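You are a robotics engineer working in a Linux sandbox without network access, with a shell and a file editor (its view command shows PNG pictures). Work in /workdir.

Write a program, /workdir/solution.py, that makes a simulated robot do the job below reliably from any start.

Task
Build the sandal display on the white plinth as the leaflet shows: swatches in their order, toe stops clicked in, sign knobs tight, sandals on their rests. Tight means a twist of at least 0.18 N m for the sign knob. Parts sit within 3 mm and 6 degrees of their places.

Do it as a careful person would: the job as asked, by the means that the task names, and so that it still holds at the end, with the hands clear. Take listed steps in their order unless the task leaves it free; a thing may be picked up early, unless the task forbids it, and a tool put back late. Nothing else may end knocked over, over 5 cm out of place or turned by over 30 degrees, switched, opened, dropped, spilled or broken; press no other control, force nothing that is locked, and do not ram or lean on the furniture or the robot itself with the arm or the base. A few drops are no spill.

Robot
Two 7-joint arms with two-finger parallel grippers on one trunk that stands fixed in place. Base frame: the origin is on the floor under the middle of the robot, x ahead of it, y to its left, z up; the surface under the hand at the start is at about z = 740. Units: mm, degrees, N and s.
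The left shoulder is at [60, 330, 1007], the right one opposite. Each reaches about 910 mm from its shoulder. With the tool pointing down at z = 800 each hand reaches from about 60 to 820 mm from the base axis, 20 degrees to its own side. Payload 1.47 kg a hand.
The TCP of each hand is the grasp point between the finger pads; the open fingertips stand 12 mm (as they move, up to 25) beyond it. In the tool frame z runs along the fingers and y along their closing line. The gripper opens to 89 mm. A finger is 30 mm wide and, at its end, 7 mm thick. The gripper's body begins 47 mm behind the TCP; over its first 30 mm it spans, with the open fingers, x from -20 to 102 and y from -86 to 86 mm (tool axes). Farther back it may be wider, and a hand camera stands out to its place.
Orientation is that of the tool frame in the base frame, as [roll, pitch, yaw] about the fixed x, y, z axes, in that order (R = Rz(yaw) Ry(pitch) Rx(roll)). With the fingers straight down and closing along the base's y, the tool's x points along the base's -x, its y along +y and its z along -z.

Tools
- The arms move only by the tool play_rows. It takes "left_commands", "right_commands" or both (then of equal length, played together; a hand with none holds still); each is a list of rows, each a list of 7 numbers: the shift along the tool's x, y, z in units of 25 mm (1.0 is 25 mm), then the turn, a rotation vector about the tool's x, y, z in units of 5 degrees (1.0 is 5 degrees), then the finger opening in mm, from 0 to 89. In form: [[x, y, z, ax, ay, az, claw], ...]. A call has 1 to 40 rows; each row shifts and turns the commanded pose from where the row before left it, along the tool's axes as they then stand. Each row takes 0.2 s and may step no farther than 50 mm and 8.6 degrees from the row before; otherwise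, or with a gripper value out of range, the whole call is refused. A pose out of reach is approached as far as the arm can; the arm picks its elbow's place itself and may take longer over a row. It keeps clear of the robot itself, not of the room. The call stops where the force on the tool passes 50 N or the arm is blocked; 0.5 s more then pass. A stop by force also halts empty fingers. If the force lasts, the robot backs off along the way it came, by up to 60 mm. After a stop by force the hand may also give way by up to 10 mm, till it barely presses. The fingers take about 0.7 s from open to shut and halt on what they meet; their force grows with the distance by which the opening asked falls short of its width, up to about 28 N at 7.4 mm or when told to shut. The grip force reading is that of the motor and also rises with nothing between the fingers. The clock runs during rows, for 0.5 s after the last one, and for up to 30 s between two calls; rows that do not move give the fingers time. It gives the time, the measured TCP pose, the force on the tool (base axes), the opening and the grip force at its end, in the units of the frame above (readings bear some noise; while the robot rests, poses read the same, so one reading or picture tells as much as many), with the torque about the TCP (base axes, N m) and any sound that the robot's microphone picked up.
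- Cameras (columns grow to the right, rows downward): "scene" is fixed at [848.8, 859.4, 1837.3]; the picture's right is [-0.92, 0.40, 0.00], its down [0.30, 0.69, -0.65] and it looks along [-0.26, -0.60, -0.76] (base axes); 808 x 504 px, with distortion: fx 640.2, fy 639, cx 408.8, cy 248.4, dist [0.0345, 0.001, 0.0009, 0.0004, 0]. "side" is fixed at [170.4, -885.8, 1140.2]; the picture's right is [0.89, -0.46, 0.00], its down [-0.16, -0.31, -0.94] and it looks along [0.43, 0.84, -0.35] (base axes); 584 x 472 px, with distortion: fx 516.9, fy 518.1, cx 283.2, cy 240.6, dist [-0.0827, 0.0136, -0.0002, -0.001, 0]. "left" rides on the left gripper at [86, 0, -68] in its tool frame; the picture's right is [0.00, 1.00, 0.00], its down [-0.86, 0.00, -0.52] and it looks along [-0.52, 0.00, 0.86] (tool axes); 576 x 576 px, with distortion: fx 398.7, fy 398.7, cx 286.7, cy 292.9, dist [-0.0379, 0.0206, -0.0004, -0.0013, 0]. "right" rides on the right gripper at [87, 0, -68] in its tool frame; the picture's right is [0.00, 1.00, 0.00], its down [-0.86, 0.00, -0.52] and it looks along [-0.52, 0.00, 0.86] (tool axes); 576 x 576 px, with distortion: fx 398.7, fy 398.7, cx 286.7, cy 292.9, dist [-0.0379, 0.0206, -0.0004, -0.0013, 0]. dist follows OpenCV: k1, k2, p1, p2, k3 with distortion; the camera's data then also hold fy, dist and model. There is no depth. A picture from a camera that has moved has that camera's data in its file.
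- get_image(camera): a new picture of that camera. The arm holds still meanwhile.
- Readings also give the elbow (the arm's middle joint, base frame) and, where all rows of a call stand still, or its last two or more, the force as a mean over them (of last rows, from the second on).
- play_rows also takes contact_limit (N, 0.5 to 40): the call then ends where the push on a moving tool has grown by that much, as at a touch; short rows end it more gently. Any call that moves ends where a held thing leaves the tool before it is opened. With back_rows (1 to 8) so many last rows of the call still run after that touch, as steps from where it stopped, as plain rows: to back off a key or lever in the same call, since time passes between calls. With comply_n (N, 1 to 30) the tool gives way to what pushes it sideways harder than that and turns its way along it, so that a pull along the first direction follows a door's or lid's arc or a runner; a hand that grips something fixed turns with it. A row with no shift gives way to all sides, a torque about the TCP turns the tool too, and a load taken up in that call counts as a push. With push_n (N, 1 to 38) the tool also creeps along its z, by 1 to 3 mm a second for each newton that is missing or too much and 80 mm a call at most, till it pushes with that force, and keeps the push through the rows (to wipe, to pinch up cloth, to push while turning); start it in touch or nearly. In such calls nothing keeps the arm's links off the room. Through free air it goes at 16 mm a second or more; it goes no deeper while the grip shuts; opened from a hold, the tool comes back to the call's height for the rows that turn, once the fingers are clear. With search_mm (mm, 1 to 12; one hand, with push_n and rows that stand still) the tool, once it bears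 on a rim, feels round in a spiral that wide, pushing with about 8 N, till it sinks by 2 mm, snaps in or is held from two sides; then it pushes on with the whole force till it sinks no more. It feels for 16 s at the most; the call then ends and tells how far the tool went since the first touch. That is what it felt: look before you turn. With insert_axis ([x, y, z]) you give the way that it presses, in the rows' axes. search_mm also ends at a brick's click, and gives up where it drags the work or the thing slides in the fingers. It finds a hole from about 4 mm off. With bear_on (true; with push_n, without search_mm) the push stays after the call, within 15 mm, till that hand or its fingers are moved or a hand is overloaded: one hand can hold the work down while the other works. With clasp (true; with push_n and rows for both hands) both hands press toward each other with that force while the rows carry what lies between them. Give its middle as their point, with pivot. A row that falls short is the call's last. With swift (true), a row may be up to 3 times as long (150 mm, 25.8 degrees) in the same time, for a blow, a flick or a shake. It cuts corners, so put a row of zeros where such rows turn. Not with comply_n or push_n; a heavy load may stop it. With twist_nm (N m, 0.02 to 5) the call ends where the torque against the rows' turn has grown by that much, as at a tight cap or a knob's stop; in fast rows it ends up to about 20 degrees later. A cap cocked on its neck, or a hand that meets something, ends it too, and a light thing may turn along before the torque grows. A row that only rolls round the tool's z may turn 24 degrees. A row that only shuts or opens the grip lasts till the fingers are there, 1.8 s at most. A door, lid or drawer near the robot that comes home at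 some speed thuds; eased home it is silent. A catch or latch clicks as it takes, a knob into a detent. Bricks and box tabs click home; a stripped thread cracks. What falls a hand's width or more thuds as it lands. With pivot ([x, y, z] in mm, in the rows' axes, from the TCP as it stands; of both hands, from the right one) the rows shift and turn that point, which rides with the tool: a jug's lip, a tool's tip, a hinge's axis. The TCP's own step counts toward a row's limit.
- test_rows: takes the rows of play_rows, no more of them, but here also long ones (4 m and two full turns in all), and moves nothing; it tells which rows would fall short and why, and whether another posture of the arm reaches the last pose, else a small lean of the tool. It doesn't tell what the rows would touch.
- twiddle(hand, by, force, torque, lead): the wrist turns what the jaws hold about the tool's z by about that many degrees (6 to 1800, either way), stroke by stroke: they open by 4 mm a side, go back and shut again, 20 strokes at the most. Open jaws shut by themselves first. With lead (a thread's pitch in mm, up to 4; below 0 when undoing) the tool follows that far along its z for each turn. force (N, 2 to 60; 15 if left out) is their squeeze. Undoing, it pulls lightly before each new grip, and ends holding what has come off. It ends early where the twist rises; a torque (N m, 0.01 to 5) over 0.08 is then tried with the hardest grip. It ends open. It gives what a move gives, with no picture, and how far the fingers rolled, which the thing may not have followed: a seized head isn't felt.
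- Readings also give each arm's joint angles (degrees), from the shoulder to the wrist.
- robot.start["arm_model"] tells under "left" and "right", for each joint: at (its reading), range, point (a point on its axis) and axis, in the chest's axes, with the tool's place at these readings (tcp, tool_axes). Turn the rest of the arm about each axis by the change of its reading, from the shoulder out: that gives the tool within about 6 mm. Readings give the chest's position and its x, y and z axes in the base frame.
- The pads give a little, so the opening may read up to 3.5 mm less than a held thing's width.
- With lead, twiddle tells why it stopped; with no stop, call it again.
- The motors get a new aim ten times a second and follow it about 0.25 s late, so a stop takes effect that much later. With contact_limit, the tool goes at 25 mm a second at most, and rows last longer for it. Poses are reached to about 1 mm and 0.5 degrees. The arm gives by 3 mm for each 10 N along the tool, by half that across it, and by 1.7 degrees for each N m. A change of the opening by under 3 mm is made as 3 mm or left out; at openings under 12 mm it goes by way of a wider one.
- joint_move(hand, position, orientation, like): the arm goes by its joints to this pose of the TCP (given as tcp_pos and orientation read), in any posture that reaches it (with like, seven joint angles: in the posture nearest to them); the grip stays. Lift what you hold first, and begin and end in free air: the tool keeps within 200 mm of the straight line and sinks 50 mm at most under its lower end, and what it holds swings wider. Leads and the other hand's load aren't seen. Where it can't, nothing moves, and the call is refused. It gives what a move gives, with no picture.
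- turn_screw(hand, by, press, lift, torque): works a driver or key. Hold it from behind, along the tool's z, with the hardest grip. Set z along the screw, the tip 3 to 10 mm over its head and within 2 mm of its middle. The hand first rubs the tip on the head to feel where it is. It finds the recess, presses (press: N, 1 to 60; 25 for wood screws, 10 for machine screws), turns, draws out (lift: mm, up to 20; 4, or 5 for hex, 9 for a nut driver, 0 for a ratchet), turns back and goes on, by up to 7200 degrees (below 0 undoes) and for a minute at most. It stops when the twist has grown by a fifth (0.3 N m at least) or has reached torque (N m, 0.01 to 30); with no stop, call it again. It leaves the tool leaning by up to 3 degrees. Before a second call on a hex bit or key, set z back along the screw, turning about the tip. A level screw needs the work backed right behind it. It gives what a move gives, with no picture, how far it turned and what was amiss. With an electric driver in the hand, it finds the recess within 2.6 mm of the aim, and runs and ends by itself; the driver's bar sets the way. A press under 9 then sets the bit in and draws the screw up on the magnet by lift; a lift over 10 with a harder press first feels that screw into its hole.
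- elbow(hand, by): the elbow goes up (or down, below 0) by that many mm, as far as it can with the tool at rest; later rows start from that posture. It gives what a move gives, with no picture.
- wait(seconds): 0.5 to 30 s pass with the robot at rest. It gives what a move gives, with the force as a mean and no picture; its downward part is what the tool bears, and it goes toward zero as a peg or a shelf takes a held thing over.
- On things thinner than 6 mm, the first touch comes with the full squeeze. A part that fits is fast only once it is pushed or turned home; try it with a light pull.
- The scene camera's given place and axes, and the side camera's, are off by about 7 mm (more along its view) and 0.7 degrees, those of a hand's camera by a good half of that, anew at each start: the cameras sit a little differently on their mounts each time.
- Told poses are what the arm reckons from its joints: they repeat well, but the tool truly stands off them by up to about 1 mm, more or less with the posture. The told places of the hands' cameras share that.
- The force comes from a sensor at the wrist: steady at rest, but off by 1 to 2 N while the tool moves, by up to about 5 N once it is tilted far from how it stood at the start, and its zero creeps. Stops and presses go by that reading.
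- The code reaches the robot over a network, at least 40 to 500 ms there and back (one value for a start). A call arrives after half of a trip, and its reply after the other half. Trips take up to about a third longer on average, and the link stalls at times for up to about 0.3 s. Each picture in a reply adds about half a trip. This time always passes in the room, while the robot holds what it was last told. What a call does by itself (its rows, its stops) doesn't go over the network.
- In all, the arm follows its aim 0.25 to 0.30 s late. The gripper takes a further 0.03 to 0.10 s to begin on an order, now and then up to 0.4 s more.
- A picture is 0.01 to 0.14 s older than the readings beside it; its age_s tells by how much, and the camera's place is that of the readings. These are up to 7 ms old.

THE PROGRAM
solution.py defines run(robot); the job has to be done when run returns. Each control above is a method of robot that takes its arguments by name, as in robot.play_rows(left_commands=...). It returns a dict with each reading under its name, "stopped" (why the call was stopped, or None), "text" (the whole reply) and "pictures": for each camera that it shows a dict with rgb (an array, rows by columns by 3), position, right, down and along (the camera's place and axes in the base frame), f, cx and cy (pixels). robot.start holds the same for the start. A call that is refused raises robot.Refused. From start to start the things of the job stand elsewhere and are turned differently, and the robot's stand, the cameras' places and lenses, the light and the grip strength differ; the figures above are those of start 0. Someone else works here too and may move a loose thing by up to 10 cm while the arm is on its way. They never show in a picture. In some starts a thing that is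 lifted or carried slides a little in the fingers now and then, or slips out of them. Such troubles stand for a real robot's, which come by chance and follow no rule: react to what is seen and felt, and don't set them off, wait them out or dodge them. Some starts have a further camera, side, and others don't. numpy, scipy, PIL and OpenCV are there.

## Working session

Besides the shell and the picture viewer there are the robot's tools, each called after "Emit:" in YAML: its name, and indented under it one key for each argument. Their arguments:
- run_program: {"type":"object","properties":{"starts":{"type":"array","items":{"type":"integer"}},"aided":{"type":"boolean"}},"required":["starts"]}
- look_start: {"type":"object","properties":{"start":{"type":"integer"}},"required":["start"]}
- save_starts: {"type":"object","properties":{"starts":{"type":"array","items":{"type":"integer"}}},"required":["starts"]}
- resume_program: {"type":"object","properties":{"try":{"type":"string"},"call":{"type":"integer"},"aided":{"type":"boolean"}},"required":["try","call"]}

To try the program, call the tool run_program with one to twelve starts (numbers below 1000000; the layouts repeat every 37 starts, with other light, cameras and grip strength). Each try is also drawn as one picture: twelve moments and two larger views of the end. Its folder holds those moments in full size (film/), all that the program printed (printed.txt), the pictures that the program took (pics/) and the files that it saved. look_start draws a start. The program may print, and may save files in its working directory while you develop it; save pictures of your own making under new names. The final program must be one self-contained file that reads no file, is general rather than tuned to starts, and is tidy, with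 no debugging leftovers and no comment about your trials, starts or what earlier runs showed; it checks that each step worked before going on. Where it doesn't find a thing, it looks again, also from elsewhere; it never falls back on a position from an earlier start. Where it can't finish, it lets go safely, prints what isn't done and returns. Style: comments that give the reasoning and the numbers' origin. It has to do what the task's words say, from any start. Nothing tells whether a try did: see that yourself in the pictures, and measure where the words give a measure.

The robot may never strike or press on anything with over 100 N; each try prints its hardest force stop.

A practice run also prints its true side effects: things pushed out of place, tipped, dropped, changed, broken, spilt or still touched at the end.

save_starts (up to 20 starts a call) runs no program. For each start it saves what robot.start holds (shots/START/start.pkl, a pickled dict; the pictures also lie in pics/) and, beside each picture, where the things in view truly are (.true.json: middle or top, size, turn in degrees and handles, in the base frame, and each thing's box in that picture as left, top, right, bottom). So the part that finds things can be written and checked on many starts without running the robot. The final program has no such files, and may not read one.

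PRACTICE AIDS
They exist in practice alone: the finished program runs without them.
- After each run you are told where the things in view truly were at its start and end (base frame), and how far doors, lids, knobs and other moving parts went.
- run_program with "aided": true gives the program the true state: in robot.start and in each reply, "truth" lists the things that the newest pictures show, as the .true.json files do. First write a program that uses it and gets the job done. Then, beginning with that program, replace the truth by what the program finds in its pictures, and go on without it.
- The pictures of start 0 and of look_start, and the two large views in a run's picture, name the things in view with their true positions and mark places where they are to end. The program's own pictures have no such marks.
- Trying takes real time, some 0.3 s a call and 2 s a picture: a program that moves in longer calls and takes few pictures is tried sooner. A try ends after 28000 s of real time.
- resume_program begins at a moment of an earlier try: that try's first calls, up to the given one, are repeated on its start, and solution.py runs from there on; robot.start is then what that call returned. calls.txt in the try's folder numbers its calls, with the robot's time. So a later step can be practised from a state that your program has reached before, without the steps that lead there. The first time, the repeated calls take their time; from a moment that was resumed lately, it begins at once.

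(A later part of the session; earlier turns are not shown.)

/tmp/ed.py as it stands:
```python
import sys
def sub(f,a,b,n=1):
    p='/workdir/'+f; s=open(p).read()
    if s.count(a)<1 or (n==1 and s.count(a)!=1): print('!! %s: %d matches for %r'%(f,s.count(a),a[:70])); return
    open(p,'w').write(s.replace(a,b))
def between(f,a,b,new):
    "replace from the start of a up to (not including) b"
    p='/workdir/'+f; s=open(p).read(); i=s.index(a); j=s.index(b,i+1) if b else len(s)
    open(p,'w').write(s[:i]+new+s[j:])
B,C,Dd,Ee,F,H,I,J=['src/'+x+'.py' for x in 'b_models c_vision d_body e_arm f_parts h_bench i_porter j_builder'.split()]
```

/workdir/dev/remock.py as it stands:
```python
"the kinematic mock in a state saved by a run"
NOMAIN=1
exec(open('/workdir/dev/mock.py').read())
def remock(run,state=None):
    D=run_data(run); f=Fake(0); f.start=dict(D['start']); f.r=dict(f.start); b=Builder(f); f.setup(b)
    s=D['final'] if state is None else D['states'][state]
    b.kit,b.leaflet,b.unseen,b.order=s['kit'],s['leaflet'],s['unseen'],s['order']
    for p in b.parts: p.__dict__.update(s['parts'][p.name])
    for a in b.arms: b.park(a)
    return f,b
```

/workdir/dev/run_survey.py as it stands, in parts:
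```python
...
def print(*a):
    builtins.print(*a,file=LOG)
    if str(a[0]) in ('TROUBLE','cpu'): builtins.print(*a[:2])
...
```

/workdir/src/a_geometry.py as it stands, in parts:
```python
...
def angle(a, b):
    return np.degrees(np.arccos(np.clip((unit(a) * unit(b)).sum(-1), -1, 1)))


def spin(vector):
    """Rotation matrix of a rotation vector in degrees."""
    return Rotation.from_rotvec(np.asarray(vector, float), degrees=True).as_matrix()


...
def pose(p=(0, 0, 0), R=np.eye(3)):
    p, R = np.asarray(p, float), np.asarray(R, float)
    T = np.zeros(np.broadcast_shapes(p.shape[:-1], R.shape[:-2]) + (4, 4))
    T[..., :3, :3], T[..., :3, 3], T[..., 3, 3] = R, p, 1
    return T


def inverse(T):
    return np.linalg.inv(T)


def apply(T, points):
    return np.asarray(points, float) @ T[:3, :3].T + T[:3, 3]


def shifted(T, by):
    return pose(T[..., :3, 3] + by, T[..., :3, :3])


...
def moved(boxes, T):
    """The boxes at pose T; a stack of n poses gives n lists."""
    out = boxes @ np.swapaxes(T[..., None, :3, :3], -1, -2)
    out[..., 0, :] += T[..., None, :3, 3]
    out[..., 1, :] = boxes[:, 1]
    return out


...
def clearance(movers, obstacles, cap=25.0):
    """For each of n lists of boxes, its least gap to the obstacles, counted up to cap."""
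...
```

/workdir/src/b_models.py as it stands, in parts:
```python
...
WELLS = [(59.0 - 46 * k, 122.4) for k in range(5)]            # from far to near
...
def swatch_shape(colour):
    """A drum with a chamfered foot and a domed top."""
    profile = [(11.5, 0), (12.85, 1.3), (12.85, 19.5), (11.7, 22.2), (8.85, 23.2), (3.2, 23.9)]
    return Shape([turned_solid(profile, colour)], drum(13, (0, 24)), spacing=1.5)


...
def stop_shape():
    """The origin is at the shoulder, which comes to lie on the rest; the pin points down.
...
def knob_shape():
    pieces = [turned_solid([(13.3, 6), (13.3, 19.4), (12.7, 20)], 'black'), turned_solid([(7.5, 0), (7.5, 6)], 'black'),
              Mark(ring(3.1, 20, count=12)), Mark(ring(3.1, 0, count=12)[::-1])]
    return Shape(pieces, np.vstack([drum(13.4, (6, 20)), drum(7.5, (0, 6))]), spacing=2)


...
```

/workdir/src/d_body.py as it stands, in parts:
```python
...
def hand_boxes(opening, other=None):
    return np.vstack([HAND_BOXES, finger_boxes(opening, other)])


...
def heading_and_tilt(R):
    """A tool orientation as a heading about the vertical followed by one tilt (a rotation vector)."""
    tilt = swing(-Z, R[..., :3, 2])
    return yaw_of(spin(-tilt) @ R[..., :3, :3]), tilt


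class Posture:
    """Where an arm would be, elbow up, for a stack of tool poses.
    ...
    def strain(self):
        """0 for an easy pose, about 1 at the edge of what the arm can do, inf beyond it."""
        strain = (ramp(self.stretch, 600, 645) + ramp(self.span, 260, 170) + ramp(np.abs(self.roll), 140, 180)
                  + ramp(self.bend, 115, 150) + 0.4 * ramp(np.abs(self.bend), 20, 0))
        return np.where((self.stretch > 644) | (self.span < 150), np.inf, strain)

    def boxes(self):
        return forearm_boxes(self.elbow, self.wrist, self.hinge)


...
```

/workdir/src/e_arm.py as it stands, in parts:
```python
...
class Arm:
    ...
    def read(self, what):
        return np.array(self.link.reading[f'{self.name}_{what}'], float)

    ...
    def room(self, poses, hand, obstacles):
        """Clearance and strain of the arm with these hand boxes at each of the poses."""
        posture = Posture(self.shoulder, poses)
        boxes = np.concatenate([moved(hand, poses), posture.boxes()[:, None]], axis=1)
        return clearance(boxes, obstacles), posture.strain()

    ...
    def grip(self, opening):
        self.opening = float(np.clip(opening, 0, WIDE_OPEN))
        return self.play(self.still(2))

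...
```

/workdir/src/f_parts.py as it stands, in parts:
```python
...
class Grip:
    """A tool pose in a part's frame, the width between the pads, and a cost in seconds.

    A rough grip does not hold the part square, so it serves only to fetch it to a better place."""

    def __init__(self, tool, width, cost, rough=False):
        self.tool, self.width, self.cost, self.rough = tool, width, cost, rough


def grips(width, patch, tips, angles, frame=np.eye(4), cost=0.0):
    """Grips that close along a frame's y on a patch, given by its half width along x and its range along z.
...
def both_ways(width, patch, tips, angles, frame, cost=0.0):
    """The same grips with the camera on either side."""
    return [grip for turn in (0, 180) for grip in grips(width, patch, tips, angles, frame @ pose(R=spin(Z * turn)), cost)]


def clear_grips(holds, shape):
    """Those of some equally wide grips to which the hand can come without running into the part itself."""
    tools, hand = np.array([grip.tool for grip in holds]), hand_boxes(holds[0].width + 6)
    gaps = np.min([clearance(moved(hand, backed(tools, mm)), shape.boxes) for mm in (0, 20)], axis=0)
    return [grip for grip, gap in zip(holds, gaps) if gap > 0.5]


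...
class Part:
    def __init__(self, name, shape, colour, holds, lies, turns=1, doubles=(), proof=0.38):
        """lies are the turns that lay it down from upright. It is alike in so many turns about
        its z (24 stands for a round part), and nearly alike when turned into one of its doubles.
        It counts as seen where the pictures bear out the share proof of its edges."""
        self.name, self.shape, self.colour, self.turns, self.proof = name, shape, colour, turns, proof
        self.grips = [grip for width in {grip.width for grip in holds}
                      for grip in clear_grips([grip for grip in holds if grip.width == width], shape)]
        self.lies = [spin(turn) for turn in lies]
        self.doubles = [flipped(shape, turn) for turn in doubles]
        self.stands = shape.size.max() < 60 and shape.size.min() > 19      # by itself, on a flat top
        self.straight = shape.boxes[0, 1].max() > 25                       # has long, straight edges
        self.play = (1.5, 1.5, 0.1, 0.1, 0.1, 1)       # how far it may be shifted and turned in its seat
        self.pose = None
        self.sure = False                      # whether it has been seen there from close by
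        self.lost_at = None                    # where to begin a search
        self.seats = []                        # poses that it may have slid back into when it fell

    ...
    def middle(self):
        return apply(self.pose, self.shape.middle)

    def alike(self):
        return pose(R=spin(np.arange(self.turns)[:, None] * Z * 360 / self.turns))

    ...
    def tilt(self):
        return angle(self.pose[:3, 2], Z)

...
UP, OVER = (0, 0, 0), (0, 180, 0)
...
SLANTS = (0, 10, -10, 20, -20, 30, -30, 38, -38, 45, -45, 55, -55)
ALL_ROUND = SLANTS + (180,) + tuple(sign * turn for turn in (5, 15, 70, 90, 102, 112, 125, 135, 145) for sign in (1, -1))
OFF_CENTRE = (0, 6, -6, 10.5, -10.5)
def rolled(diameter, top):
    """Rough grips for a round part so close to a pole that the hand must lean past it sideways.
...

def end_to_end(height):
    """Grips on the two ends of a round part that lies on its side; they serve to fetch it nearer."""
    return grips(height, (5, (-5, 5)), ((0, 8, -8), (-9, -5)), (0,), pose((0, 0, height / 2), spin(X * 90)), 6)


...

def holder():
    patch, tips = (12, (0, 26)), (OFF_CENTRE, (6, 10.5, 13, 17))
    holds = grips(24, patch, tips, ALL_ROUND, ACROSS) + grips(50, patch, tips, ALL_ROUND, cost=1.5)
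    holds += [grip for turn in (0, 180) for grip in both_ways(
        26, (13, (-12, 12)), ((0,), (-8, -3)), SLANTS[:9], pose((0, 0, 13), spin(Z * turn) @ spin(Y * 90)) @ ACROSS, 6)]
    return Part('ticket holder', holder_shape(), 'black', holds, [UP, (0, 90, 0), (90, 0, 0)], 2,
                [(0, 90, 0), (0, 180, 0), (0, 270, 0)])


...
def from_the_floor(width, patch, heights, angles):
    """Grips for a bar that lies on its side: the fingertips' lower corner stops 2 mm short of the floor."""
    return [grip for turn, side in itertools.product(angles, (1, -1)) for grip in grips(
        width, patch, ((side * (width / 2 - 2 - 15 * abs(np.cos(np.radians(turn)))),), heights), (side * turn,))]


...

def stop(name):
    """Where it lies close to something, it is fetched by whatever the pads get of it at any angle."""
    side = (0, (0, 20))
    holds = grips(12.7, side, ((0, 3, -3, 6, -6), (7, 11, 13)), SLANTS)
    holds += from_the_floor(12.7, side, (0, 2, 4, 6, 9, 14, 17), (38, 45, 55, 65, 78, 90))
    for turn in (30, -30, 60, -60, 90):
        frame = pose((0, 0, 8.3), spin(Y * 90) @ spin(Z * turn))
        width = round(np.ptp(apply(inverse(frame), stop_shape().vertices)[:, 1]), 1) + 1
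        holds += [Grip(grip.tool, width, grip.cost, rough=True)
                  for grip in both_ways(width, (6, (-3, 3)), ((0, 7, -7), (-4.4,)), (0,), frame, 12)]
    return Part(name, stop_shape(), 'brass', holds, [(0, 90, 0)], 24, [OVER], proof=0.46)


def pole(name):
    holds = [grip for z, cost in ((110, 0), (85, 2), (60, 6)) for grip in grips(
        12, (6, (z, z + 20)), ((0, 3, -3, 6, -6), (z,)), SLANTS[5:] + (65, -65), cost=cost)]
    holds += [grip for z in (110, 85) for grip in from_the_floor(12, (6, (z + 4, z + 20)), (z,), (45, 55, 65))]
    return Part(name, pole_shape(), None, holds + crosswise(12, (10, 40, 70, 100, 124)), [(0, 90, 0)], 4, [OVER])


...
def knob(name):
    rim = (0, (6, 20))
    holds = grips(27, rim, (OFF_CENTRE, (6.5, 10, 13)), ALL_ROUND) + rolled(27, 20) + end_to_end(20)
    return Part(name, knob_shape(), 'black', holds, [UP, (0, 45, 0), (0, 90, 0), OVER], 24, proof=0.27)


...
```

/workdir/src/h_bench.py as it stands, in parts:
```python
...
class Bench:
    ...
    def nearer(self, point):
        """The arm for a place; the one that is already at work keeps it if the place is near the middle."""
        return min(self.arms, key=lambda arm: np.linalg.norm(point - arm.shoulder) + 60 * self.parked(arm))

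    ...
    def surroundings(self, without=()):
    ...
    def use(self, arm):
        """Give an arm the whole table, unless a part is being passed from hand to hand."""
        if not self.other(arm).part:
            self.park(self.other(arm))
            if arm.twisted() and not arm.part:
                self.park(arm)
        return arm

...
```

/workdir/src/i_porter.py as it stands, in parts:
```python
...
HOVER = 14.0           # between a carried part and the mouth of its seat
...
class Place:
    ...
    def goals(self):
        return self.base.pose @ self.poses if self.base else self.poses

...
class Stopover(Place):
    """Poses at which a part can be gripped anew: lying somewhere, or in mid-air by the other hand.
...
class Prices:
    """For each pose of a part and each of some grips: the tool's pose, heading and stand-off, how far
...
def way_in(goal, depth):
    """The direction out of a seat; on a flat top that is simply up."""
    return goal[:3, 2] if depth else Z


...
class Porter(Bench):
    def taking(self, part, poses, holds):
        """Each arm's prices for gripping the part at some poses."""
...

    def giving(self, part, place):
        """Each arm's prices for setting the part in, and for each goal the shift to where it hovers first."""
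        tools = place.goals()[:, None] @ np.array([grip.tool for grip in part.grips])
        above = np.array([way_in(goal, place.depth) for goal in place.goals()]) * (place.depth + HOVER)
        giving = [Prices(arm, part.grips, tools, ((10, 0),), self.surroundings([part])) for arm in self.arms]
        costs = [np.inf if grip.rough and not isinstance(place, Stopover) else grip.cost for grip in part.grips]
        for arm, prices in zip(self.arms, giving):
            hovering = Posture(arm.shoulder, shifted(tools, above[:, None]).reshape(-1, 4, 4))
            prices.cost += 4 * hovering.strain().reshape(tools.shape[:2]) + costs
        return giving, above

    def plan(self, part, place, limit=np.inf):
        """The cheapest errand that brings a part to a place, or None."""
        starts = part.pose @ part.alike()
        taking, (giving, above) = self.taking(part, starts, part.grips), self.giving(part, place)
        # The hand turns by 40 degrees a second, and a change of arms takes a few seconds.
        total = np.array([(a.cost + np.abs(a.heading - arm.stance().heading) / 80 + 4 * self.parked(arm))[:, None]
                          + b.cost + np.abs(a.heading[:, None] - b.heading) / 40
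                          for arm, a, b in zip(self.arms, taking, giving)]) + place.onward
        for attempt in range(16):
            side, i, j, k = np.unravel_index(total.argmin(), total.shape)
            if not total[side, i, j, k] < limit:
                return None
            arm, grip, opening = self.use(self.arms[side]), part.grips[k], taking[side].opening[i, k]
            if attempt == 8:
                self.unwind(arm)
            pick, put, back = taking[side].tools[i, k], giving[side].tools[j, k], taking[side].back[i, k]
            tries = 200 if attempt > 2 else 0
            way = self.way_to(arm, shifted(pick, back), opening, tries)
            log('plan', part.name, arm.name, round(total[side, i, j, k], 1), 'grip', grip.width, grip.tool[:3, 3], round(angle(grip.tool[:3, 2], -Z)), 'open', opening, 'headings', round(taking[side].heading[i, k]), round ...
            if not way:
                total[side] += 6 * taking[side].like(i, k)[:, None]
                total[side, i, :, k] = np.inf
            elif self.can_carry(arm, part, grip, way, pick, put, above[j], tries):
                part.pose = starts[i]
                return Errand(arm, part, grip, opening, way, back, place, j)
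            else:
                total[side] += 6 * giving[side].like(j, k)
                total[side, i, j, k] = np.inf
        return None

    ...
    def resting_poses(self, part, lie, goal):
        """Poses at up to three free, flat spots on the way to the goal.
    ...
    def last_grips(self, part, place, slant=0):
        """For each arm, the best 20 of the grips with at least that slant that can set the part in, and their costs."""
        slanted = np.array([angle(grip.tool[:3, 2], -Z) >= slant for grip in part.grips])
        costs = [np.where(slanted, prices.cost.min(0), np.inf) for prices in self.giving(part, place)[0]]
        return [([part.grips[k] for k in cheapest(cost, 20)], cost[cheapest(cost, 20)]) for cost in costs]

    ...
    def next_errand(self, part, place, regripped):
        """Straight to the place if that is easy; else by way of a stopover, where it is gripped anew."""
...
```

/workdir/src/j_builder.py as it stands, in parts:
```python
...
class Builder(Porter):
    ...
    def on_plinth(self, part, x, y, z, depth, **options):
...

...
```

```bash
cd /workdir; cat > /tmp/e3.py <<'EOF'
exec(open('/tmp/ed.py').read())
between(F,'def end_to_end(height):','def holder():','''def askew(shape, leans):
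    """Rough grips for a round part that lies close to something: the pads take it at any angle to its axis."""
    radius, holds = shape.size[0] / 2, []
    for turn, lean in itertools.product((20, -20, 40, -40, 65, -65, 90), leans):
        frame = pose(shape.middle, spin(Y * 90) @ spin(Z * turn))
        width = np.ceil(np.ptp(apply(inverse(frame), shape.vertices)[:, 1]) + 0.5)
        tips = (0, 7, -7), (2 - radius + 15 * abs(np.sin(np.radians(lean))),)
        holds += both_ways(width, (6, (-radius / 2, radius / 2)), tips, (lean,), frame, 12)
    return [Grip(grip.tool, grip.width, grip.cost, rough=True) for grip in holds]


def end_to_end(height):
    """Grips on the two ends of a round part that lies on its side; they serve to fetch it nearer."""
    return grips(height, (5, (-5, 5)), ((0, 8, -8), (-9, -5)), (0,), pose((0, 0, height / 2), spin(X * 90)), 6)


def swatch(colour):
    shape, side = swatch_shape(colour), (0, (1.3, 19.5))
    holds = grips(26, side, (OFF_CENTRE, (6, 10, 12.7, 14.5)), ALL_ROUND)
    holds += rolled(26, 19.5) + end_to_end(24) + askew(shape, (0, 20, -20, 38, -38))
    return Part(f'{colour} swatch', shape, colour, holds, [UP, (0, 27, 0), (0, 90, 0)], 24, [OVER])


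''')
between(F,'def stop(name):','def pole(name):','''def stop(name):
    side = (0, (0, 20))
    holds = grips(12.7, side, ((0, 3, -3, 6, -6), (7, 11, 13)), SLANTS) + askew(stop_shape(), (0,))
    holds += from_the_floor(12.7, side, (0, 2, 4, 6, 9, 14, 17), (38, 45, 55, 65, 78, 90))
    return Part(name, stop_shape(), 'brass', holds, [(0, 90, 0)], 24, [OVER], proof=0.46)


''')
sub(F,'''    holds = grips(27, rim, (OFF_CENTRE, (6.5, 10, 13)), ALL_ROUND) + rolled(27, 20) + end_to_end(20)
''','''    holds = grips(27, rim, (OFF_CENTRE, (6.5, 10, 13)), ALL_ROUND)
    holds += rolled(27, 20) + end_to_end(20) + askew(knob_shape(), (0, 20, -20, 38, -38))
''')
sub(I,'''        costs = [np.inf if grip.rough and not isinstance(place, Stopover) else grip.cost for grip in part.grips]
''','''        as_it_lies = isinstance(place, Stopover) and abs(angle(place.poses[0, :3, 2], Z) - part.tilt()) < 45
        costs = [np.inf if grip.rough and not as_it_lies else grip.cost for grip in part.grips]
''')
EOF
python /tmp/e3.py; sed -n 68,92p src/b_models.py; cat > /tmp/t6.py <<'EOF'
exec(open('/workdir/dev/remock.py').read())
import time
f,b=remock('032_start285'); p=b.swatches['green']; p.sure=True
print([(q.name,len(q.grips),sum(g.rough for g in q.grips)) for q in b.parts])
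t=time.time()
e=b.next_errand(p,b.on_plinth(p,*WELLS[2],-8,8),False)
print(time.time()-t,e.arm.name,e.grip.width,e.grip.rough,e.opening,type(e.place),heading_and_tilt(p.pose@e.grip.tool))
EOF
python /tmp/t6.py
```

```text
class Shape:
    """What the cameras match (points along the edges) and what the planner avoids (boxes).

    Parts that come in pairs share one shape, which tells that either may stand in for the other."""

    def __init__(self, pieces, boxes, spacing=2.5):
        self.pieces, self.boxes = pieces, boxes
        rows = []
        for index, piece in enumerate(pieces):
            for a, b, *faces, sharp in zip(piece.start, piece.end, piece.face_a, piece.face_b, piece.sharp):
                count = max(1, round(np.linalg.norm(b - a) / spacing))
                rows += [[*(a + (b - a) * (k + 0.5) / count), *((b - a) / count), *faces[0], *faces[1],
                          sharp, piece.hole, index] for k in range(count)]
        rows = np.array(rows)
        self.points, self.steps, self.face_a, self.face_b = np.split(rows[:, :12], 4, axis=1)
        self.sharp, self.hole, self.piece = rows[:, 12] > 0, rows[:, 13] > 0, rows[:, 14].astype(int)
        self.mark = self.sharp & (self.face_a == self.face_b).all(1)
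        self.vertices = np.vstack([piece.start for piece in pieces])
        self.middle = (self.vertices.min(0) + self.vertices.max(0)) / 2
        self.size = np.ptp(self.vertices, axis=0)


# The kit's frame lies in the middle of the plinth's top, x away from the robot, y to its left.
[('ticket holder', 1220, 0), ('ticket', 14, 0), ('sign', 463, 0), ('blue swatch', 868, 412), ('red swatch', 868, 412), ('green swatch', 868, 412), ('black swatch', 868, 412), ('yellow swatch', 868, 412), ('short post', 112, 0), ('long post', 112, 0), ('left shoe rest', 200, 0), ('right shoe rest', 200, 0), ('left toe stop', 281, 42), ('right toe stop', 281, 42), ('left sign pole', 153, 0), ('right sign pole', 153, 0), ('left sign knob', 755, 420), ('right sign knob', 755, 420), ('left sandal', 12, 0), ('right sandal', 12, 0)]Traceback (most recent call last):
  File "/tmp/t6.py", line 6, in <module>
    e=b.next_errand(p,b.on_plinth(p,*WELLS[2],-8,8),False)
  File "/workdir/src/i_porter.py", line 277, in next_errand
    raise Trouble(f'no grip brings the {part.name} to its place')
Trouble: no grip brings the green swatch to its place
```

```bash
cd /workdir; cat > /tmp/t7.py <<'EOF'
exec(open('/workdir/dev/remock.py').read())
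f,b=remock('032_start285'); p=b.swatches['green']; p.sure=True
print(apply(inverse(b.kit),p.middle()),p.middle(),p.pose[:3,2],b.right.shoulder)
arm=b.right; ob=b.surroundings([p]); G=p.grips
T=((p.pose@p.alike())[:,None]@np.array([g.tool for g in G])); W=np.broadcast_to(np.array([g.width for g in G]),T.shape[:2]).ravel()
t=T.reshape(-1,4,4); P=Posture(arm.shoulder,t); s=P.strain(); ok=np.isfinite(s)&(t[:,2,2]<0.1)
print(ok.sum(),P.stretch.min())
t,W,st=t[ok],W[ok],P.stretch[ok]
g=np.zeros(len(t))
for w in set(W): g[W==w]=arm.room(t[W==w],hand_boxes(w,w+5),ob)[0]
hd,tl=heading_and_tilt(t)
for k in np.argsort(-g)[:12]:
    hb=np.concatenate([moved(hand_boxes(W[k],W[k]+5),t[k]),Posture(arm.shoulder,t[k][None]).boxes()])
    gg=np.array([[clearance(h[None,None],o[None])[0] for o in ob] for h in hb]); i,j=np.unravel_index(gg.argmin(),gg.shape)
    print(g[k].round(1),W[k],st[k].round(),hd[k].round(),tl[k].round(),t[k][:3,3].round(),i,apply(inverse(b.kit),ob[j,0]).round(),ob[j,1])
for q in b.parts:
    if q.pose is not None and np.linalg.norm(q.middle()-p.middle())<250: print(q.name,apply(inverse(b.kit),q.middle()).round())
EOF
python /tmp/t7.py; sed -n 1,92p src/d_body.py
```

```text
[ 296.53 -384.76  -11.34] [ 891.22 -339.17  752.84] [0.88 0.47 0.08] [  60.1 -330.  1006.9]
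836 582.8365864182042
1.0 31.0 627.0 -37.0 [-34. -42.   0.] [ 881. -331.  768.] 10 [150.   0. -62.] [ 750.  1200.    37.5]
1.0 26.0 617.0 21.0 [ 37. -48.   0.] [ 872. -355.  771.] 6 [150.   0. -62.] [ 750.  1200.    37.5]
-0.4 26.0 619.0 21.0 [ 37. -48.   0.] [ 875. -354.  771.] 14 [  75. -410.  156.] [ 2.5  2.5 35.5]
-0.8 31.0 623.0 -37.0 [-34. -42.   0.] [ 876. -327.  766.] 10 [150.   0. -62.] [ 750.  1200.    37.5]
-1.6 26.0 620.0 21.0 [ 37. -48.   0.] [ 876. -353.  771.] 14 [  75. -410.  156.] [ 2.5  2.5 35.5]
-2.5 31.0 622.0 -78.0 [-25. -36.   0.] [ 875. -334.  776.] 14 [  75. -410.  156.] [ 2.5  2.5 35.5]
-2.5 31.0 622.0 102.0 [-25. -36.   0.] [ 875. -334.  776.] 14 [  75. -410.  156.] [ 2.5  2.5 35.5]
-2.7 31.0 620.0 -37.0 [-34. -42.   0.] [ 871. -323.  764.] 10 [150.   0. -62.] [ 750.  1200.    37.5]
-2.9 31.0 620.0 -77.0 [-38. -44.   0.] [ 873. -328.  772.] 6 [150.   0. -62.] [ 750.  1200.    37.5]
-2.9 31.0 644.0 96.0 [-31. -31.   0.] [ 880. -336.  773.] 10 [150.   0. -62.] [ 750.  1200.    37.5]
-2.9 31.0 644.0 -84.0 [-31. -31.   0.] [ 880. -336.  773.] 6 [150.   0. -62.] [ 750.  1200.    37.5]
-3.5 26.0 641.0 13.0 [ 47. -44.   0.] [ 879. -357.  769.] 6 [150.   0. -62.] [ 750.  1200.    37.5]
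green swatch [ 297. -385.  -11.]
right sign pole [  75. -410.   88.]
# ----------------------------------------------------------------------------------------------
# The robot's body, as boxes in the tool frame (z along the fingers, x toward the hand camera).
# ----------------------------------------------------------------------------------------------

DOWN = np.diag([1.0, -1.0, -1.0])
CAMERA = pose((86.5, 0, -68), np.array([[0, 1, 0], [-0.855, 0, -0.518], [-0.518, 0, 0.855]]).T)
UPPER_ARM, FOREARM = 297.7, 351.2            # from the joint positions in robot.start['arm_model']
WRIST_BACK, WRIST_OFFSET = 247.0, 76.0

# The stated outline of the hand, grown by 3 to 5 mm: palm, motor housing, plug, camera, wrist.
HAND_BOXES = np.vstack([box((-30, 30), (-53, 53), (-90, -45)), box((-41, 41), (-53, 53), (-150, -90)),
                        box((-61, -30), (-20, 20), (-126, -79)), box((68, 111), (-26, 26), (-110, -58)),
                        box((30, 105), (-22, 22), (-165, -95)), box((-46, 46), (-46, 46), (-300, -150))])


def fingertip(opening):
    """How far the fingertips stand beyond the TCP; they swing outward as the fingers shut."""
    return np.interp(opening, (0, 12, 26, 40, 60, 89), (24.5, 25.4, 25.3, 24.4, 21.2, 12.5))


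def finger_boxes(opening, other=None):
    """Per finger: the thin end of the pad, its thick part, and two boxes round the links.

    With another opening, the boxes cover the fingers' whole way between the two."""
    narrow, wide = sorted((opening, opening if other is None else other))
    tip, inner, gap = max(fingertip(narrow), fingertip(wide)), narrow / 2, wide / 2
    knuckle = np.interp(wide, (0, 26, 55, 89), (52, 62, 73, 84)) + 2
    parts = (((-15, 15), (inner, gap + 7), (tip - 13, tip)), ((-15, 15), (inner, gap + 13.5), (tip - 46, tip - 13)),
             ((-11, 11), (inner, gap + 31), (tip - 58, tip - 38)), ((-11, 11), (0, knuckle), (-90, tip - 54)))
    return np.vstack([box(x, np.multiply(y, side), z) for side in (1, -1) for x, y, z in parts])


def hand_boxes(opening, other=None):
    return np.vstack([HAND_BOXES, finger_boxes(opening, other)])


def backed(tool, mm):
    """The tool drawn back along its fingers."""
    return shifted(tool, -mm * tool[..., :3, 2])


def tool_axes(heading, lean=0.0, roll=0.0):
    """Fingers down with the camera toward heading; lean swings the fingers toward the camera."""
    heading, lean, roll = (np.asarray(a, float)[..., None] for a in np.broadcast_arrays(heading, lean, roll))
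    return spin(Z * heading) @ spin(Y * -lean) @ spin(X * roll) @ DOWN


def heading_and_tilt(R):
    """A tool orientation as a heading about the vertical followed by one tilt (a rotation vector)."""
    tilt = swing(-Z, R[..., :3, 2])
    return yaw_of(spin(-tilt) @ R[..., :3, :3]), tilt


class Posture:
    """Where an arm would be, elbow up, for a stack of tool poses.

    The arm picks its own elbow, so this only ranks poses; test_rows has the last word."""

    def __init__(self, shoulder, tools):
        x, z = tools[:, :3, 0], tools[:, :3, 2]
        flange = tools[:, :3, 3] - WRIST_BACK * z
        out = unit((flange - shoulder) * (1, 1, 0))
        left = np.cross(Z, out)
        forearm = unit(out - 0.6 * Z)
        for _ in range(2):
            hinge = np.cross(forearm, z)
            hinge = hinge * np.sign((hinge * left).sum(1, keepdims=True) + 1e-9) + 0.3 * left
            offset = unit(np.cross(z, hinge))
            self.hinge = np.cross(offset, z)
            self.wrist = flange - WRIST_OFFSET * offset
            self.stretch = np.linalg.norm(self.wrist - shoulder, axis=1)
            line = unit(self.wrist - shoulder)
            up = unit(Z - line * line[:, 2:])
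            along = (UPPER_ARM ** 2 - FOREARM ** 2 + self.stretch ** 2) / (2 * self.stretch)
            rise = np.sqrt(np.maximum(UPPER_ARM ** 2 - along ** 2, 0))
            self.elbow = shoulder + line * along[:, None] + up * rise[:, None]
            forearm = unit(self.wrist - self.elbow - up * 77.5)      # its axis passes over the elbow
        self.bend = angle(forearm, z) * np.sign((np.cross(forearm, z) * left).sum(1))
        self.span = np.linalg.norm((self.wrist - shoulder)[:, :2], axis=1)
        self.roll = np.degrees(np.arctan2(-(np.cross(offset, x) * z).sum(1), (offset * x).sum(1)))

    def strain(self):
        """0 for an easy pose, about 1 at the edge of what the arm can do, inf beyond it."""
        strain = (ramp(self.stretch, 600, 645) + ramp(self.span, 260, 170) + ramp(np.abs(self.roll), 140, 180)
                  + ramp(self.bend, 115, 150) + 0.4 * ramp(np.abs(self.bend), 20, 0))
        return np.where((self.stretch > 644) | (self.span < 150), np.inf, strain)

    def boxes(self):
        return forearm_boxes(self.elbow, self.wrist, self.hinge)


class Chain:
```

```bash
cd /workdir; cat > /tmp/e4.py <<'EOF'
exec(open('/tmp/ed.py').read())
sub(F,'''        tips = (0, 7, -7), (2 - radius + 15 * abs(np.sin(np.radians(lean))),)
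''','''        tips = (0, 7, -7), np.add((2, 4.5), 15 * abs(np.sin(np.radians(lean))) - radius)
''')
sub(F,'''        self.grips = [grip for width in {grip.width for grip in holds}
                      for grip in clear_grips([grip for grip in holds if grip.width == width], shape)]
''','''        holds = [grip for width in {grip.width for grip in holds}
                 for grip in clear_grips([grip for grip in holds if grip.width == width], shape)]
        self.grips, self.rough_grips = ([grip for grip in holds if grip.rough == rough] for rough in (False, True))
''')
between(I,'    def giving(self, part, place):','        # The hand turns by 40','''    def giving(self, part, place, holds):
        """Each arm's prices for setting the part in, and for each goal the shift to where it hovers first."""
        tools = place.goals()[:, None] @ np.array([grip.tool for grip in holds])
        above = np.array([way_in(goal, place.depth) for goal in place.goals()]) * (place.depth + HOVER)
        giving = [Prices(arm, holds, tools, ((10, 0),), self.surroundings([part])) for arm in self.arms]
        for arm, prices in zip(self.arms, giving):
            hovering = Posture(arm.shoulder, shifted(tools, above[:, None]).reshape(-1, 4, 4))
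            prices.cost += 4 * hovering.strain().reshape(tools.shape[:2]) + [grip.cost for grip in holds]
        return giving, above

    def plan(self, part, place, limit=np.inf):
        """The cheapest errand that brings a part to a place, or None."""
        as_it_lies = isinstance(place, Stopover) and abs(angle(place.poses[0, :3, 2], Z) - part.tilt()) < 45
        starts, holds = part.pose @ part.alike(), part.grips + (part.rough_grips if as_it_lies else [])
        taking, (giving, above) = self.taking(part, starts, holds), self.giving(part, place, holds)
''')
sub(I,'self.use(self.arms[side]), part.grips[k], taking','self.use(self.arms[side]), holds[k], taking')
sub(I,'for prices in self.giving(part, place)[0]]','for prices in self.giving(part, place, part.grips)[0]]')
sub(F,'so it serves only to fetch it to a better place.','so it serves only to fetch it, as it lies, to a better place.')
EOF
python /tmp/e4.py; sed -i 's/sum(g.rough for g in q.grips)/len(q.rough_grips)/' /tmp/t6.py; python /tmp/t6.py; sed -i 's/G=p.grips/G=p.grips+p.rough_grips/' /tmp/t7.py; python /tmp/t7.py | head -8; grep -n "giving\|\.grips" dev/*.py
```

```text
[('ticket holder', 1220, 0), ('ticket', 14, 0), ('sign', 463, 0), ('blue swatch', 456, 594), ('red swatch', 456, 594), ('green swatch', 456, 594), ('black swatch', 456, 594), ('yellow swatch', 456, 594), ('short post', 112, 0), ('long post', 112, 0), ('left shoe rest', 200, 0), ('right shoe rest', 200, 0), ('left toe stop', 239, 84), ('right toe stop', 239, 84), ('left sign pole', 153, 0), ('right sign pole', 153, 0), ('left sign knob', 335, 602), ('right sign knob', 335, 602), ('left sandal', 12, 0), ('right sandal', 12, 0)]
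[ 296.53 -384.76  -11.34] [ 891.22 -339.17  752.84] [0.88 0.47 0.08] [  60.1 -330.  1006.9]
1012 582.8365864182042
3.4 31.0 627.0 -37.0 [-34. -42.   0.] [ 881. -330.  770.] 10 [150.   0. -62.] [ 750.  1200.    37.5]
1.6 31.0 623.0 -37.0 [-34. -42.   0.] [ 875. -326.  769.] 10 [150.   0. -62.] [ 750.  1200.    37.5]
1.0 31.0 627.0 -37.0 [-34. -42.   0.] [ 881. -331.  768.] 10 [150.   0. -62.] [ 750.  1200.    37.5]
1.0 26.0 617.0 21.0 [ 37. -48.   0.] [ 872. -355.  771.] 6 [150.   0. -62.] [ 750.  1200.    37.5]
-0.4 26.0 619.0 21.0 [ 37. -48.   0.] [ 875. -354.  771.] 14 [  75. -410.  156.] [ 2.5  2.5 35.5]
-0.8 31.0 623.0 -37.0 [-34. -42.   0.] [ 876. -327.  766.] 10 [150.   0. -62.] [ 750.  1200.    37.5]
dev/fallen.py:19:        t=s.taking(part,part.pose@part.alike(),part.grips); g=s.giving(part,place)[0]
dev/fallen.py:20:        ang=np.array([round(angle(x.tool[:3,2],-Z)) for x in part.grips])Traceback (most recent call last):
  File "/tmp/t6.py", line 6, in <module>
    e=b.next_errand(p,b.on_plinth(p,*WELLS[2],-8,8),False)
  File "/workdir/src/i_porter.py", line 276, in next_errand
    raise Trouble(f'no grip brings the {part.name} to its place')
Trouble: no grip brings the green swatch to its place
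```

```bash
cd /workdir; sed -i 's/g=s.giving(part,place)\[0\]/g=s.giving(part,place,part.grips)[0]/' dev/fallen.py; cat > /tmp/t8.py <<'EOF'
exec(open('/workdir/dev/remock.py').read())
f,b=remock('032_start285'); p=b.swatches['green']; p.sure=True
H=p.grips+p.rough_grips
t=b.taking(p,p.pose@p.alike(),H)[1]
print(np.isfinite(t.cost).sum(), np.argwhere(t.opening>0))
def log(*a): print(*a)
s=Stopover(b.resting_poses(p,spin(Y*90),b.kit)); print(len(s.poses))
print(b.plan(p,s))
arm=b.right; ob=b.surroundings([p])
for i,k in np.argwhere(t.opening>0):
    T=t.tools[i,k]
    for back in (-45*T[:3,2],45*Z,-20*T[:3,2],20*Z): print(arm.room(shifted(T,back)[None],hand_boxes(t.opening[i,k]),ob))
EOF
python /tmp/t8.py
```

```text
1 [[  23 1038]]
72
None
(array([24.45]), array([0.02], dtype=float32))
(array([24.11]), array([0.45], dtype=float32))
(array([10.83]), array([0.33], dtype=float32))
(array([16.73]), array([0.52], dtype=float32))
```

```bash
cd /workdir; cat > /tmp/e5.py <<'EOF'
exec(open('/tmp/ed.py').read())
between(F,'def end_to_end(height):','def swatch(colour):','')
sub(F,'rolled(26, 19.5) + end_to_end(24) + askew','rolled(26, 19.5) + askew')
sub(F,'rolled(27, 20) + end_to_end(20) + askew','rolled(27, 20) + askew')
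sub(F,'frame = pose(shape.middle, spin(Y * 90) @ spin(Z * turn))','frame = pose(shape.middle, spin(Y * -90) @ spin(Z * turn))')
EOF
python /tmp/e5.py; python /tmp/t8.py; python /tmp/t6.py | tail -1; cat dev/fallen.py
```

```text
1 [[  11 1027]]
72
plan green swatch right 28.1 grip 31.0 [-20.57   7.59   8.41] 105 open 47.0 headings -81 -81 way True
<__main__.Errand object at 0x7f1549479400>
(array([24.45]), array([0.02], dtype=float32))
(array([24.11]), array([0.45], dtype=float32))
(array([10.83]), array([0.33], dtype=float32))
(array([16.73]), array([0.52], dtype=float32))
9.930460214614868 right 31.0 True 47.0 <class '__main__.Stopover'> (np.float64(-36.74930469895944), array([-33.9 , -41.52,   0.  ]))
"mock: a part lies somewhere at random when its step comes"
NOMAIN=1
exec(open('/workdir/dev/mock.py').read())
seed=int(sys.argv[1]); kinds=sys.argv[2].split(','); count=int(sys.argv[3])
def prepare(n,upto):
    f=Fake(n); b=Builder(f); f.setup(b); layout(n,f,b)
    b.knobs[1].pose=b.kit@pose((-120,330,-16)); b.knobs[-1].pose=b.kit@pose((-120,-330,-16))
    keepb=b.bring
    def bring(part,place): part.pose=place.goals()[0]@place.settles; part.sure=True
    b.bring=bring; b.click=lambda *a:setattr(b.link,'snaps',b.link.snaps+1); b.square=lambda *a:None; b.tighten=lambda p:None
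    for words,work in b.steps()[1:upto]: work()
    b.bring=keepb; del b.click,b.square,b.tighten
    for a in b.arms: b.park(a)
    return f,b
STEP=dict(post=(8,9),rest=(10,11),stop=(12,13),pole=(14,15),sign=(16,16),knob=(17,18),holder=(6,6),swatch=(3,5))
if VERB:
    _plan=Porter.plan
    def plan(s,part,place,limit=np.inf):
        t=s.taking(part,part.pose@part.alike(),part.grips); g=s.giving(part,place,part.grips)[0]
        ang=np.array([round(angle(x.tool[:3,2],-Z)) for x in part.grips])
        for a,b_,arm in zip(t,g,s.arms):
            A=np.isfinite(a.cost).any(0); B=np.isfinite(b_.cost).any(0)
            print('  diag',type(place).__name__,len(place.poses),arm.name,'take',sorted(set(ang[A].tolist())),'give',sorted(set(ang[B].tolist())),'both',(A&B).sum(),'onward',np.isfinite(place.onward).mean().round(2))
        return _plan(s,part,place,limit)
    Porter.plan=plan
    Porter.recover=lambda s:1/0
for k in ([count] if VERB else range(count)):
  for kind in kinds:
    dice=np.random.default_rng([seed,k,len(kind),ord(kind[1])]); n=int(dice.integers(37)); s=int(dice.integers(2)); side=(1,-1)[s]; step=STEP[kind][s]
    f,b=prepare(n,step)
    part=dict(post=b.posts[side],rest=b.rests[side],stop=b.stops[side],pole=b.poles[side],sign=b.sign,knob=b.knobs[side],holder=b.holder,swatch=b.swatches[b.order[step-1]] if kind=='swatch' else 0)[kind]
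    src=apply(inverse(b.kit),part.middle()); part.pose=None
    dst=dict(post=(0,50*side),rest=(0,50*side),stop=(-127,50*side),pole=(138,118*side),sign=(138,0),knob=(138,118*side),holder=RECESS,swatch=WELLS[2])[kind]
    for _ in range(3000):
        lies=part.lies if kind!='sign' else part.lies[1:]
        if kind=='rest': lies=[part.lies[i] for i in (0,2,3,4)]
        if kind in('knob','swatch'): lies=[l for l in lies if abs(l[2,2])>.99 or abs(l[2,2])<.01]
        lie=lies[dice.integers(len(lies))]; t=dice.random(); xy=src[:2]*(1-t)+np.array(dst)*t+dice.normal(0,40,2)
        T=pose((*xy,0),spin(Z*dice.uniform(0,360))@lie@spin(Z*(dice.uniform(0,360) if part.turns==24 else 0)))@pose(-part.shape.middle)
        v=apply(T,corners(part.shape.boxes).reshape(-1,3)); fl=floor_height(v[:,0],v[:,1])
        if (np.ptp(fl)>0 and kind!='sign') or v[:,0].min()<-197 or v[:,1].max()>472: continue
        fl=[fl.max()]
        T=b.kit@shifted(T,Z*(fl[0]-v[:,2].min()+0.05))
        if clearance(np.array([moved(part.shape.boxes,shifted(T,Z*u)) for u in (0,15,30,50)]),b.surroundings()).min()>0: break
    part.pose=levelled(T,part); part.sure=True
    picks=[]; pk=b.pick; t0=time.time(); where=apply(inverse(b.kit),part.middle()).round()
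    def pick(e): picks.append(e.arm.name[0].upper()+('air' if e.place.in_air else 'stop' if isinstance(e.place,Stopover) else '')); pk(e)
    b.pick=pick; info=(k,kind,side,'layout',n,b.kit[:2,3],where,'tilt',round(part.tilt()),'dir',round(np.degrees(np.arctan2(*part.pose[1::-1,2]))))
    try: b.steps()[step][1](); res='ok'
    except Trouble as e: res='FAILED %s'%e
    except Exception: res='CRASH '+traceback.format_exc()[-(60 if VERB else 600):]
    print(*info,picks,res,'cpu %.0f'%(time.time()-t0),flush=True)
```

```bash
cd /workdir; for s in 281 283 293 294 277 272; do echo "== $s"; grep -h "stroke \(left\|right\)\|  ease\|===== 1[789]" runs/032_start$s/log.txt | cut -c1-260 | awk '/ease/{last=$0; if(n++<0)print; next} {if(last)print last; last=""; print}'; done; ls runs/032_start281; cat runs/032_start281/printed.txt
```

```text
== 281
 560  854 ===== 17 left sign knob
 618  933 stroke left 0 160 -160
 670 1076   ease 275 [11, 11, 13, 9, 12, 14, 21, 27]
 673 1080 ===== 18 right sign knob
 837 1290 stroke right 0 160 -160
 895 1445   ease 270 [13, 11, 19, 20, 12, 23, 21, 29]
 898 1449 ===== 19 left sandal
== 283
 701 1111 ===== 17 left sign knob
 740 1166 stroke left 0 160 -160
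 803 1322   ease 287 [6, 7, 10, 12, 14, 14, 17, 18, 19, 22, 26, 29]
 806 1326 ===== 18 right sign knob
 836 1378 stroke right 0 160 -160
 892 1536   ease 281 [8, 8, 9, 10, 13, 16, 19, 22, 25, 23]
 895 1540 ===== 19 left sandal
== 293
 637 1105 ===== 17 left sign knob
 703 1205 stroke left 0 160 -160
 760 1366   ease 290 [9, 11, 13, 16, 16, 22, 18, 19, 24, 23, 27]
 763 1371 ===== 18 right sign knob
 818 1458 stroke right 0 160 -160
 906 1678   ease 27 [3, 4, 4, 6, 6, 8, 8, 10, 8, 12, 11, 13, 19, 16, 15, 15, 20, 24, 20, 21, 23, 20, 18, 18, 16, 9, 21, 19, 19, 16, 12, 18, 27, 28]
 909 1683 ===== 19 left sandal
== 294
 619  905 ===== 17 left sign knob
 644  940 stroke left 20 48 -48
 806 1194   ease 77 [21, 24, 27]
 809 1198 ===== 18 right sign knob
 839 1236 stroke right 10 48 -48
1020 1536   ease 7 [6, 9, 8, 8, 9, 10, 16, 14, 16, 20, 20, 22, 21, 29]
1023 1540 ===== 19 left sandal
== 277
 650  976 ===== 17 left sign knob
 735 1084 stroke left 0 160 -160
 800 1242   ease 301 [9, 11, 12, 17, 22, 19, 22, 23, 22, 19, 17, 13, 21, 25, 31]
 803 1246 ===== 18 right sign knob
 841 1294 stroke right 0 160 -160
 920 1478   ease 32 [7, 8, 11, 9, 10, 14, 13, 14, 23, 22, 20, 24, 22, 24, 21, 20, 20, 26, 19, 24, 19, 23, 20, 19, 16, 19, 30]
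 923 1482 ===== 19 left sandal
== 272
 886 1408 ===== 17 left sign knob
 954 1496 stroke left 10 64 -64
1087 1729   ease 39 [11, 13, 9, 9, 14, 17, 16, 20, 20, 20, 27, 25]
1090 1733 ===== 18 right sign knob
1131 1791 stroke right 30 56 -56
1734 2654   ease 23 [6, 7, 5, 6, 7, 10, 8, 10, 8, 9, 8, 8, 9, 7, 8, 12, 1, 3, 2, 0, 1, 3, 2, 3, 2, 2, 2, -1, 3, 2, 5, 3, 4, 4, 3, 4, 3, 6, 5, 3, 7, 6, 6, 5, 5, 2, 4, 5, 4, 3, 7, 6, 4, 7, 7, 7, 7, 10, 9, 6, 6, 8, 9, 8, 11, 10, 11, 8, 11, 9, 9, 9, 3, 2, 0, 2, 4,
1737 2657 ===== 19 left sandal
calls.txt
data.pkl
film
film.png
log.txt
pics
printed.txt
solution.py
DONE cpu 117 t 1529 calls 954
```

```bash
cd /workdir; awk '/===== 17/,/===== 19/' runs/032_start277/log.txt | grep "stroke\|ease\|=====" | cut -c1-220
```

```text
 650  976 ===== 17 left sign knob
 735 1084 stroke left 0 160 -160
 740 1100   stroke 0 319 0.01 [0.3 0.3 0.6] [ 0.8 -0.1  0.6] False
 748 1121   stroke 319 320 0.03 [0.4 0.4 0.4] [ 0.9 -0.1 -1.2] False
 754 1140   stroke 639 320 0.03 [1.1 1.  0.5] [ 0.2 -0.2 -2.6] False
 762 1161   stroke 959 320 0.02 [0.4 0.4 0.9] [ 0.1  0.7 -3.2] False
 769 1180   stroke 1279 320 0.03 [0.7 0.8 0.7] [ 0.7 -0.4 -3.9] False
 777 1201   stroke 1599 320 0.01 [0.7 0.6 0.9] [-0.5 -0.1 -4.2] False
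 785 1220   stroke 1919 242 -0.07 [0.8 0.8 0.7] [ 0.6  0.3 -5.8] True
 800 1242   ease 301 [9, 11, 12, 17, 22, 19, 22, 23, 22, 19, 17, 13, 21, 25, 31]
 803 1246 ===== 18 right sign knob
 841 1294 stroke right 0 160 -160
 847 1311   stroke 0 320 0.02 [-0.3  0.   0.2] [-0.7 -0.8 -0.1] False
 853 1332   stroke 320 321 -0.0 [-0.3 -0.3  0.2] [ 0.3 -0.  -1.3] False
 859 1353   stroke 641 320 0.03 [-0.5  0.1  0.3] [-0.6 -0.1 -2.3] False
 866 1373   stroke 962 320 0.01 [-0.3 -0.3  0. ] [ 0.1 -0.  -2.8] False
 874 1394   stroke 1282 321 0.01 [-0.2  0.3  0.2] [-0.7  0.5 -3.6] False
 882 1415   stroke 1603 320 0.01 [-0.3 -0.2  0.1] [-0.4 -0.4 -4.7] False
 888 1432   stroke 1923 242 -0.04 [-0.4 -0.2  0.2] [ 0.1  0.1 -5.6] True
 907 1458   ease 318 [7, 8, 11, 9, 10, 14, 13, 14, 23, 22, 20, 24, 22, 24, 21, 20, 20, 26, 19]
 912 1467   stroke 2241 1 0.01 [-0.4 -1.6  0.2] [-0.2 -0.6 -5.9] True
 920 1478   ease 32 [7, 8, 11, 9, 10, 14, 13, 14, 23, 22, 20, 24, 22, 24, 21, 20, 20, 26, 19, 24, 19, 23, 20, 19, 16, 19, 30]
 923 1482 ===== 19 left sandal
```

```bash
cd /workdir; awk '/===== 18/,/===== 19/' runs/032_start272/log.txt | grep "stroke" | cut -c1-160 | head -12;  awk '/===== 18/,/===== 19/' runs/032_start272/log.txt | grep "ease" | tail -1 | rev | cut -c1-330 | rev; awk '/===== 17/,/===== 19/' runs/032_start294/log.txt | grep "stroke" | cut -c1-160 | awk 'NR%3==1'
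```

```text
1131 1791 stroke right 30 56 -56
1137 1801   stroke 0 112 0.12 [-0.3  2.4 -0.7] [-8.3 19.8 -0.6] False
1144 1813   stroke 112 112 0.12 [-0.7  1.  -0.7] [-8.9 20.4 -0.9] False
1151 1826   stroke 224 112 0.13 [ 0.   2.8 -0.8] [-10.4  19.2  -1.2] False
1157 1837   stroke 336 112 0.09 [-0.4  2.5 -0.8] [-9.1 20.1 -0.4] False
1165 1848   stroke 448 46 -0.01 [-0.5 -1.4 -0.4] [-7.3  6.2 -1.2] True
1187 1878   stroke 558 0 -0.02 [-0.6 -0.3 -0.3] [ 0.3 -0.2 -0.9] True
1221 1925   stroke 670 0 0.01 [-0.7 -0.5 -0.5] [ 0.3  0.5 -1.9] True
1255 1972   stroke 782 0 -0.01 [-0.5 -0.2 -0.3] [-0.2 -0.3 -1.9] True
1290 2020   stroke 893 0 0.0 [-0.6  0.  -0.4] [-0.  -0.5 -2.8] True
1324 2069   stroke 1006 0 0.0 [-0.7  0.2 -0.4] [-0.1 -0.1 -2.6] True
1358 2116   stroke 1117 0 -0.01 [-0.6  0.1 -0.7] [-0.   0.2 -3.3] True
 644  940 stroke left 20 48 -48
 666  973   stroke 192 96 0.01 [0.7 0.  0. ] [ 4.2 11.4 -1.1] False
 690 1008   stroke 479 96 0.02 [ 0.5 -0.8  0.1] [ 5.  12.4 -2. ] False
 709 1040   stroke 768 96 -0.02 [ 0.2 -0.3  0.1] [ 4.8 12.1 -2.1] False
 729 1071   stroke 1055 96 0.01 [-0.2 -0.2  0. ] [ 4.5 12.8 -3.3] False
 751 1105   stroke 1342 96 0.01 [ 0.7 -0.4  0.3] [ 3.1 11.7 -3.4] False
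 773 1139   stroke 1631 96 0.0 [-0.2 -0.4  0.5] [ 4.7 11.2 -4.7] False
 792 1170   stroke 1918 96 0.01 [ 0.1 -0.3  0.1] [ 4.2 12.2 -5.7] False
 839 1236 stroke right 10 48 -48
 861 1272   stroke 192 96 -0.0 [ 0.3 -0.2  0.4] [-1.   7.7 -0.4] False
 883 1309   stroke 479 96 0.0 [1.5 1.1 0.3] [-1.9  6.7 -1.3] False
 903 1344   stroke 765 96 -0.01 [1.2 1.3 0.3] [-1.3  7.  -1.7] False
 922 1378   stroke 1052 96 0.01 [0.3 0.3 0.4] [-1.9  6.5 -2.8] False
 944 1414   stroke 1340 96 -0.0 [0.8 0.2 0.3] [-1.2  5.8 -3.4] False
 966 1451   stroke 1627 96 -0.01 [0.7 1.2 0.4] [-1.8  6.  -4.7] False
 990 1490   stroke 1914 96 0.01 [0.6 0.3 0.7] [-0.9  6.4 -5.4] False
1018 1534   stroke 2199 -1 0.01 [ 0.9 -0.9  0.9] [ 0.3 -0.1 -6.1] Truebash: rev: command not found
bash: rev: command not found
```

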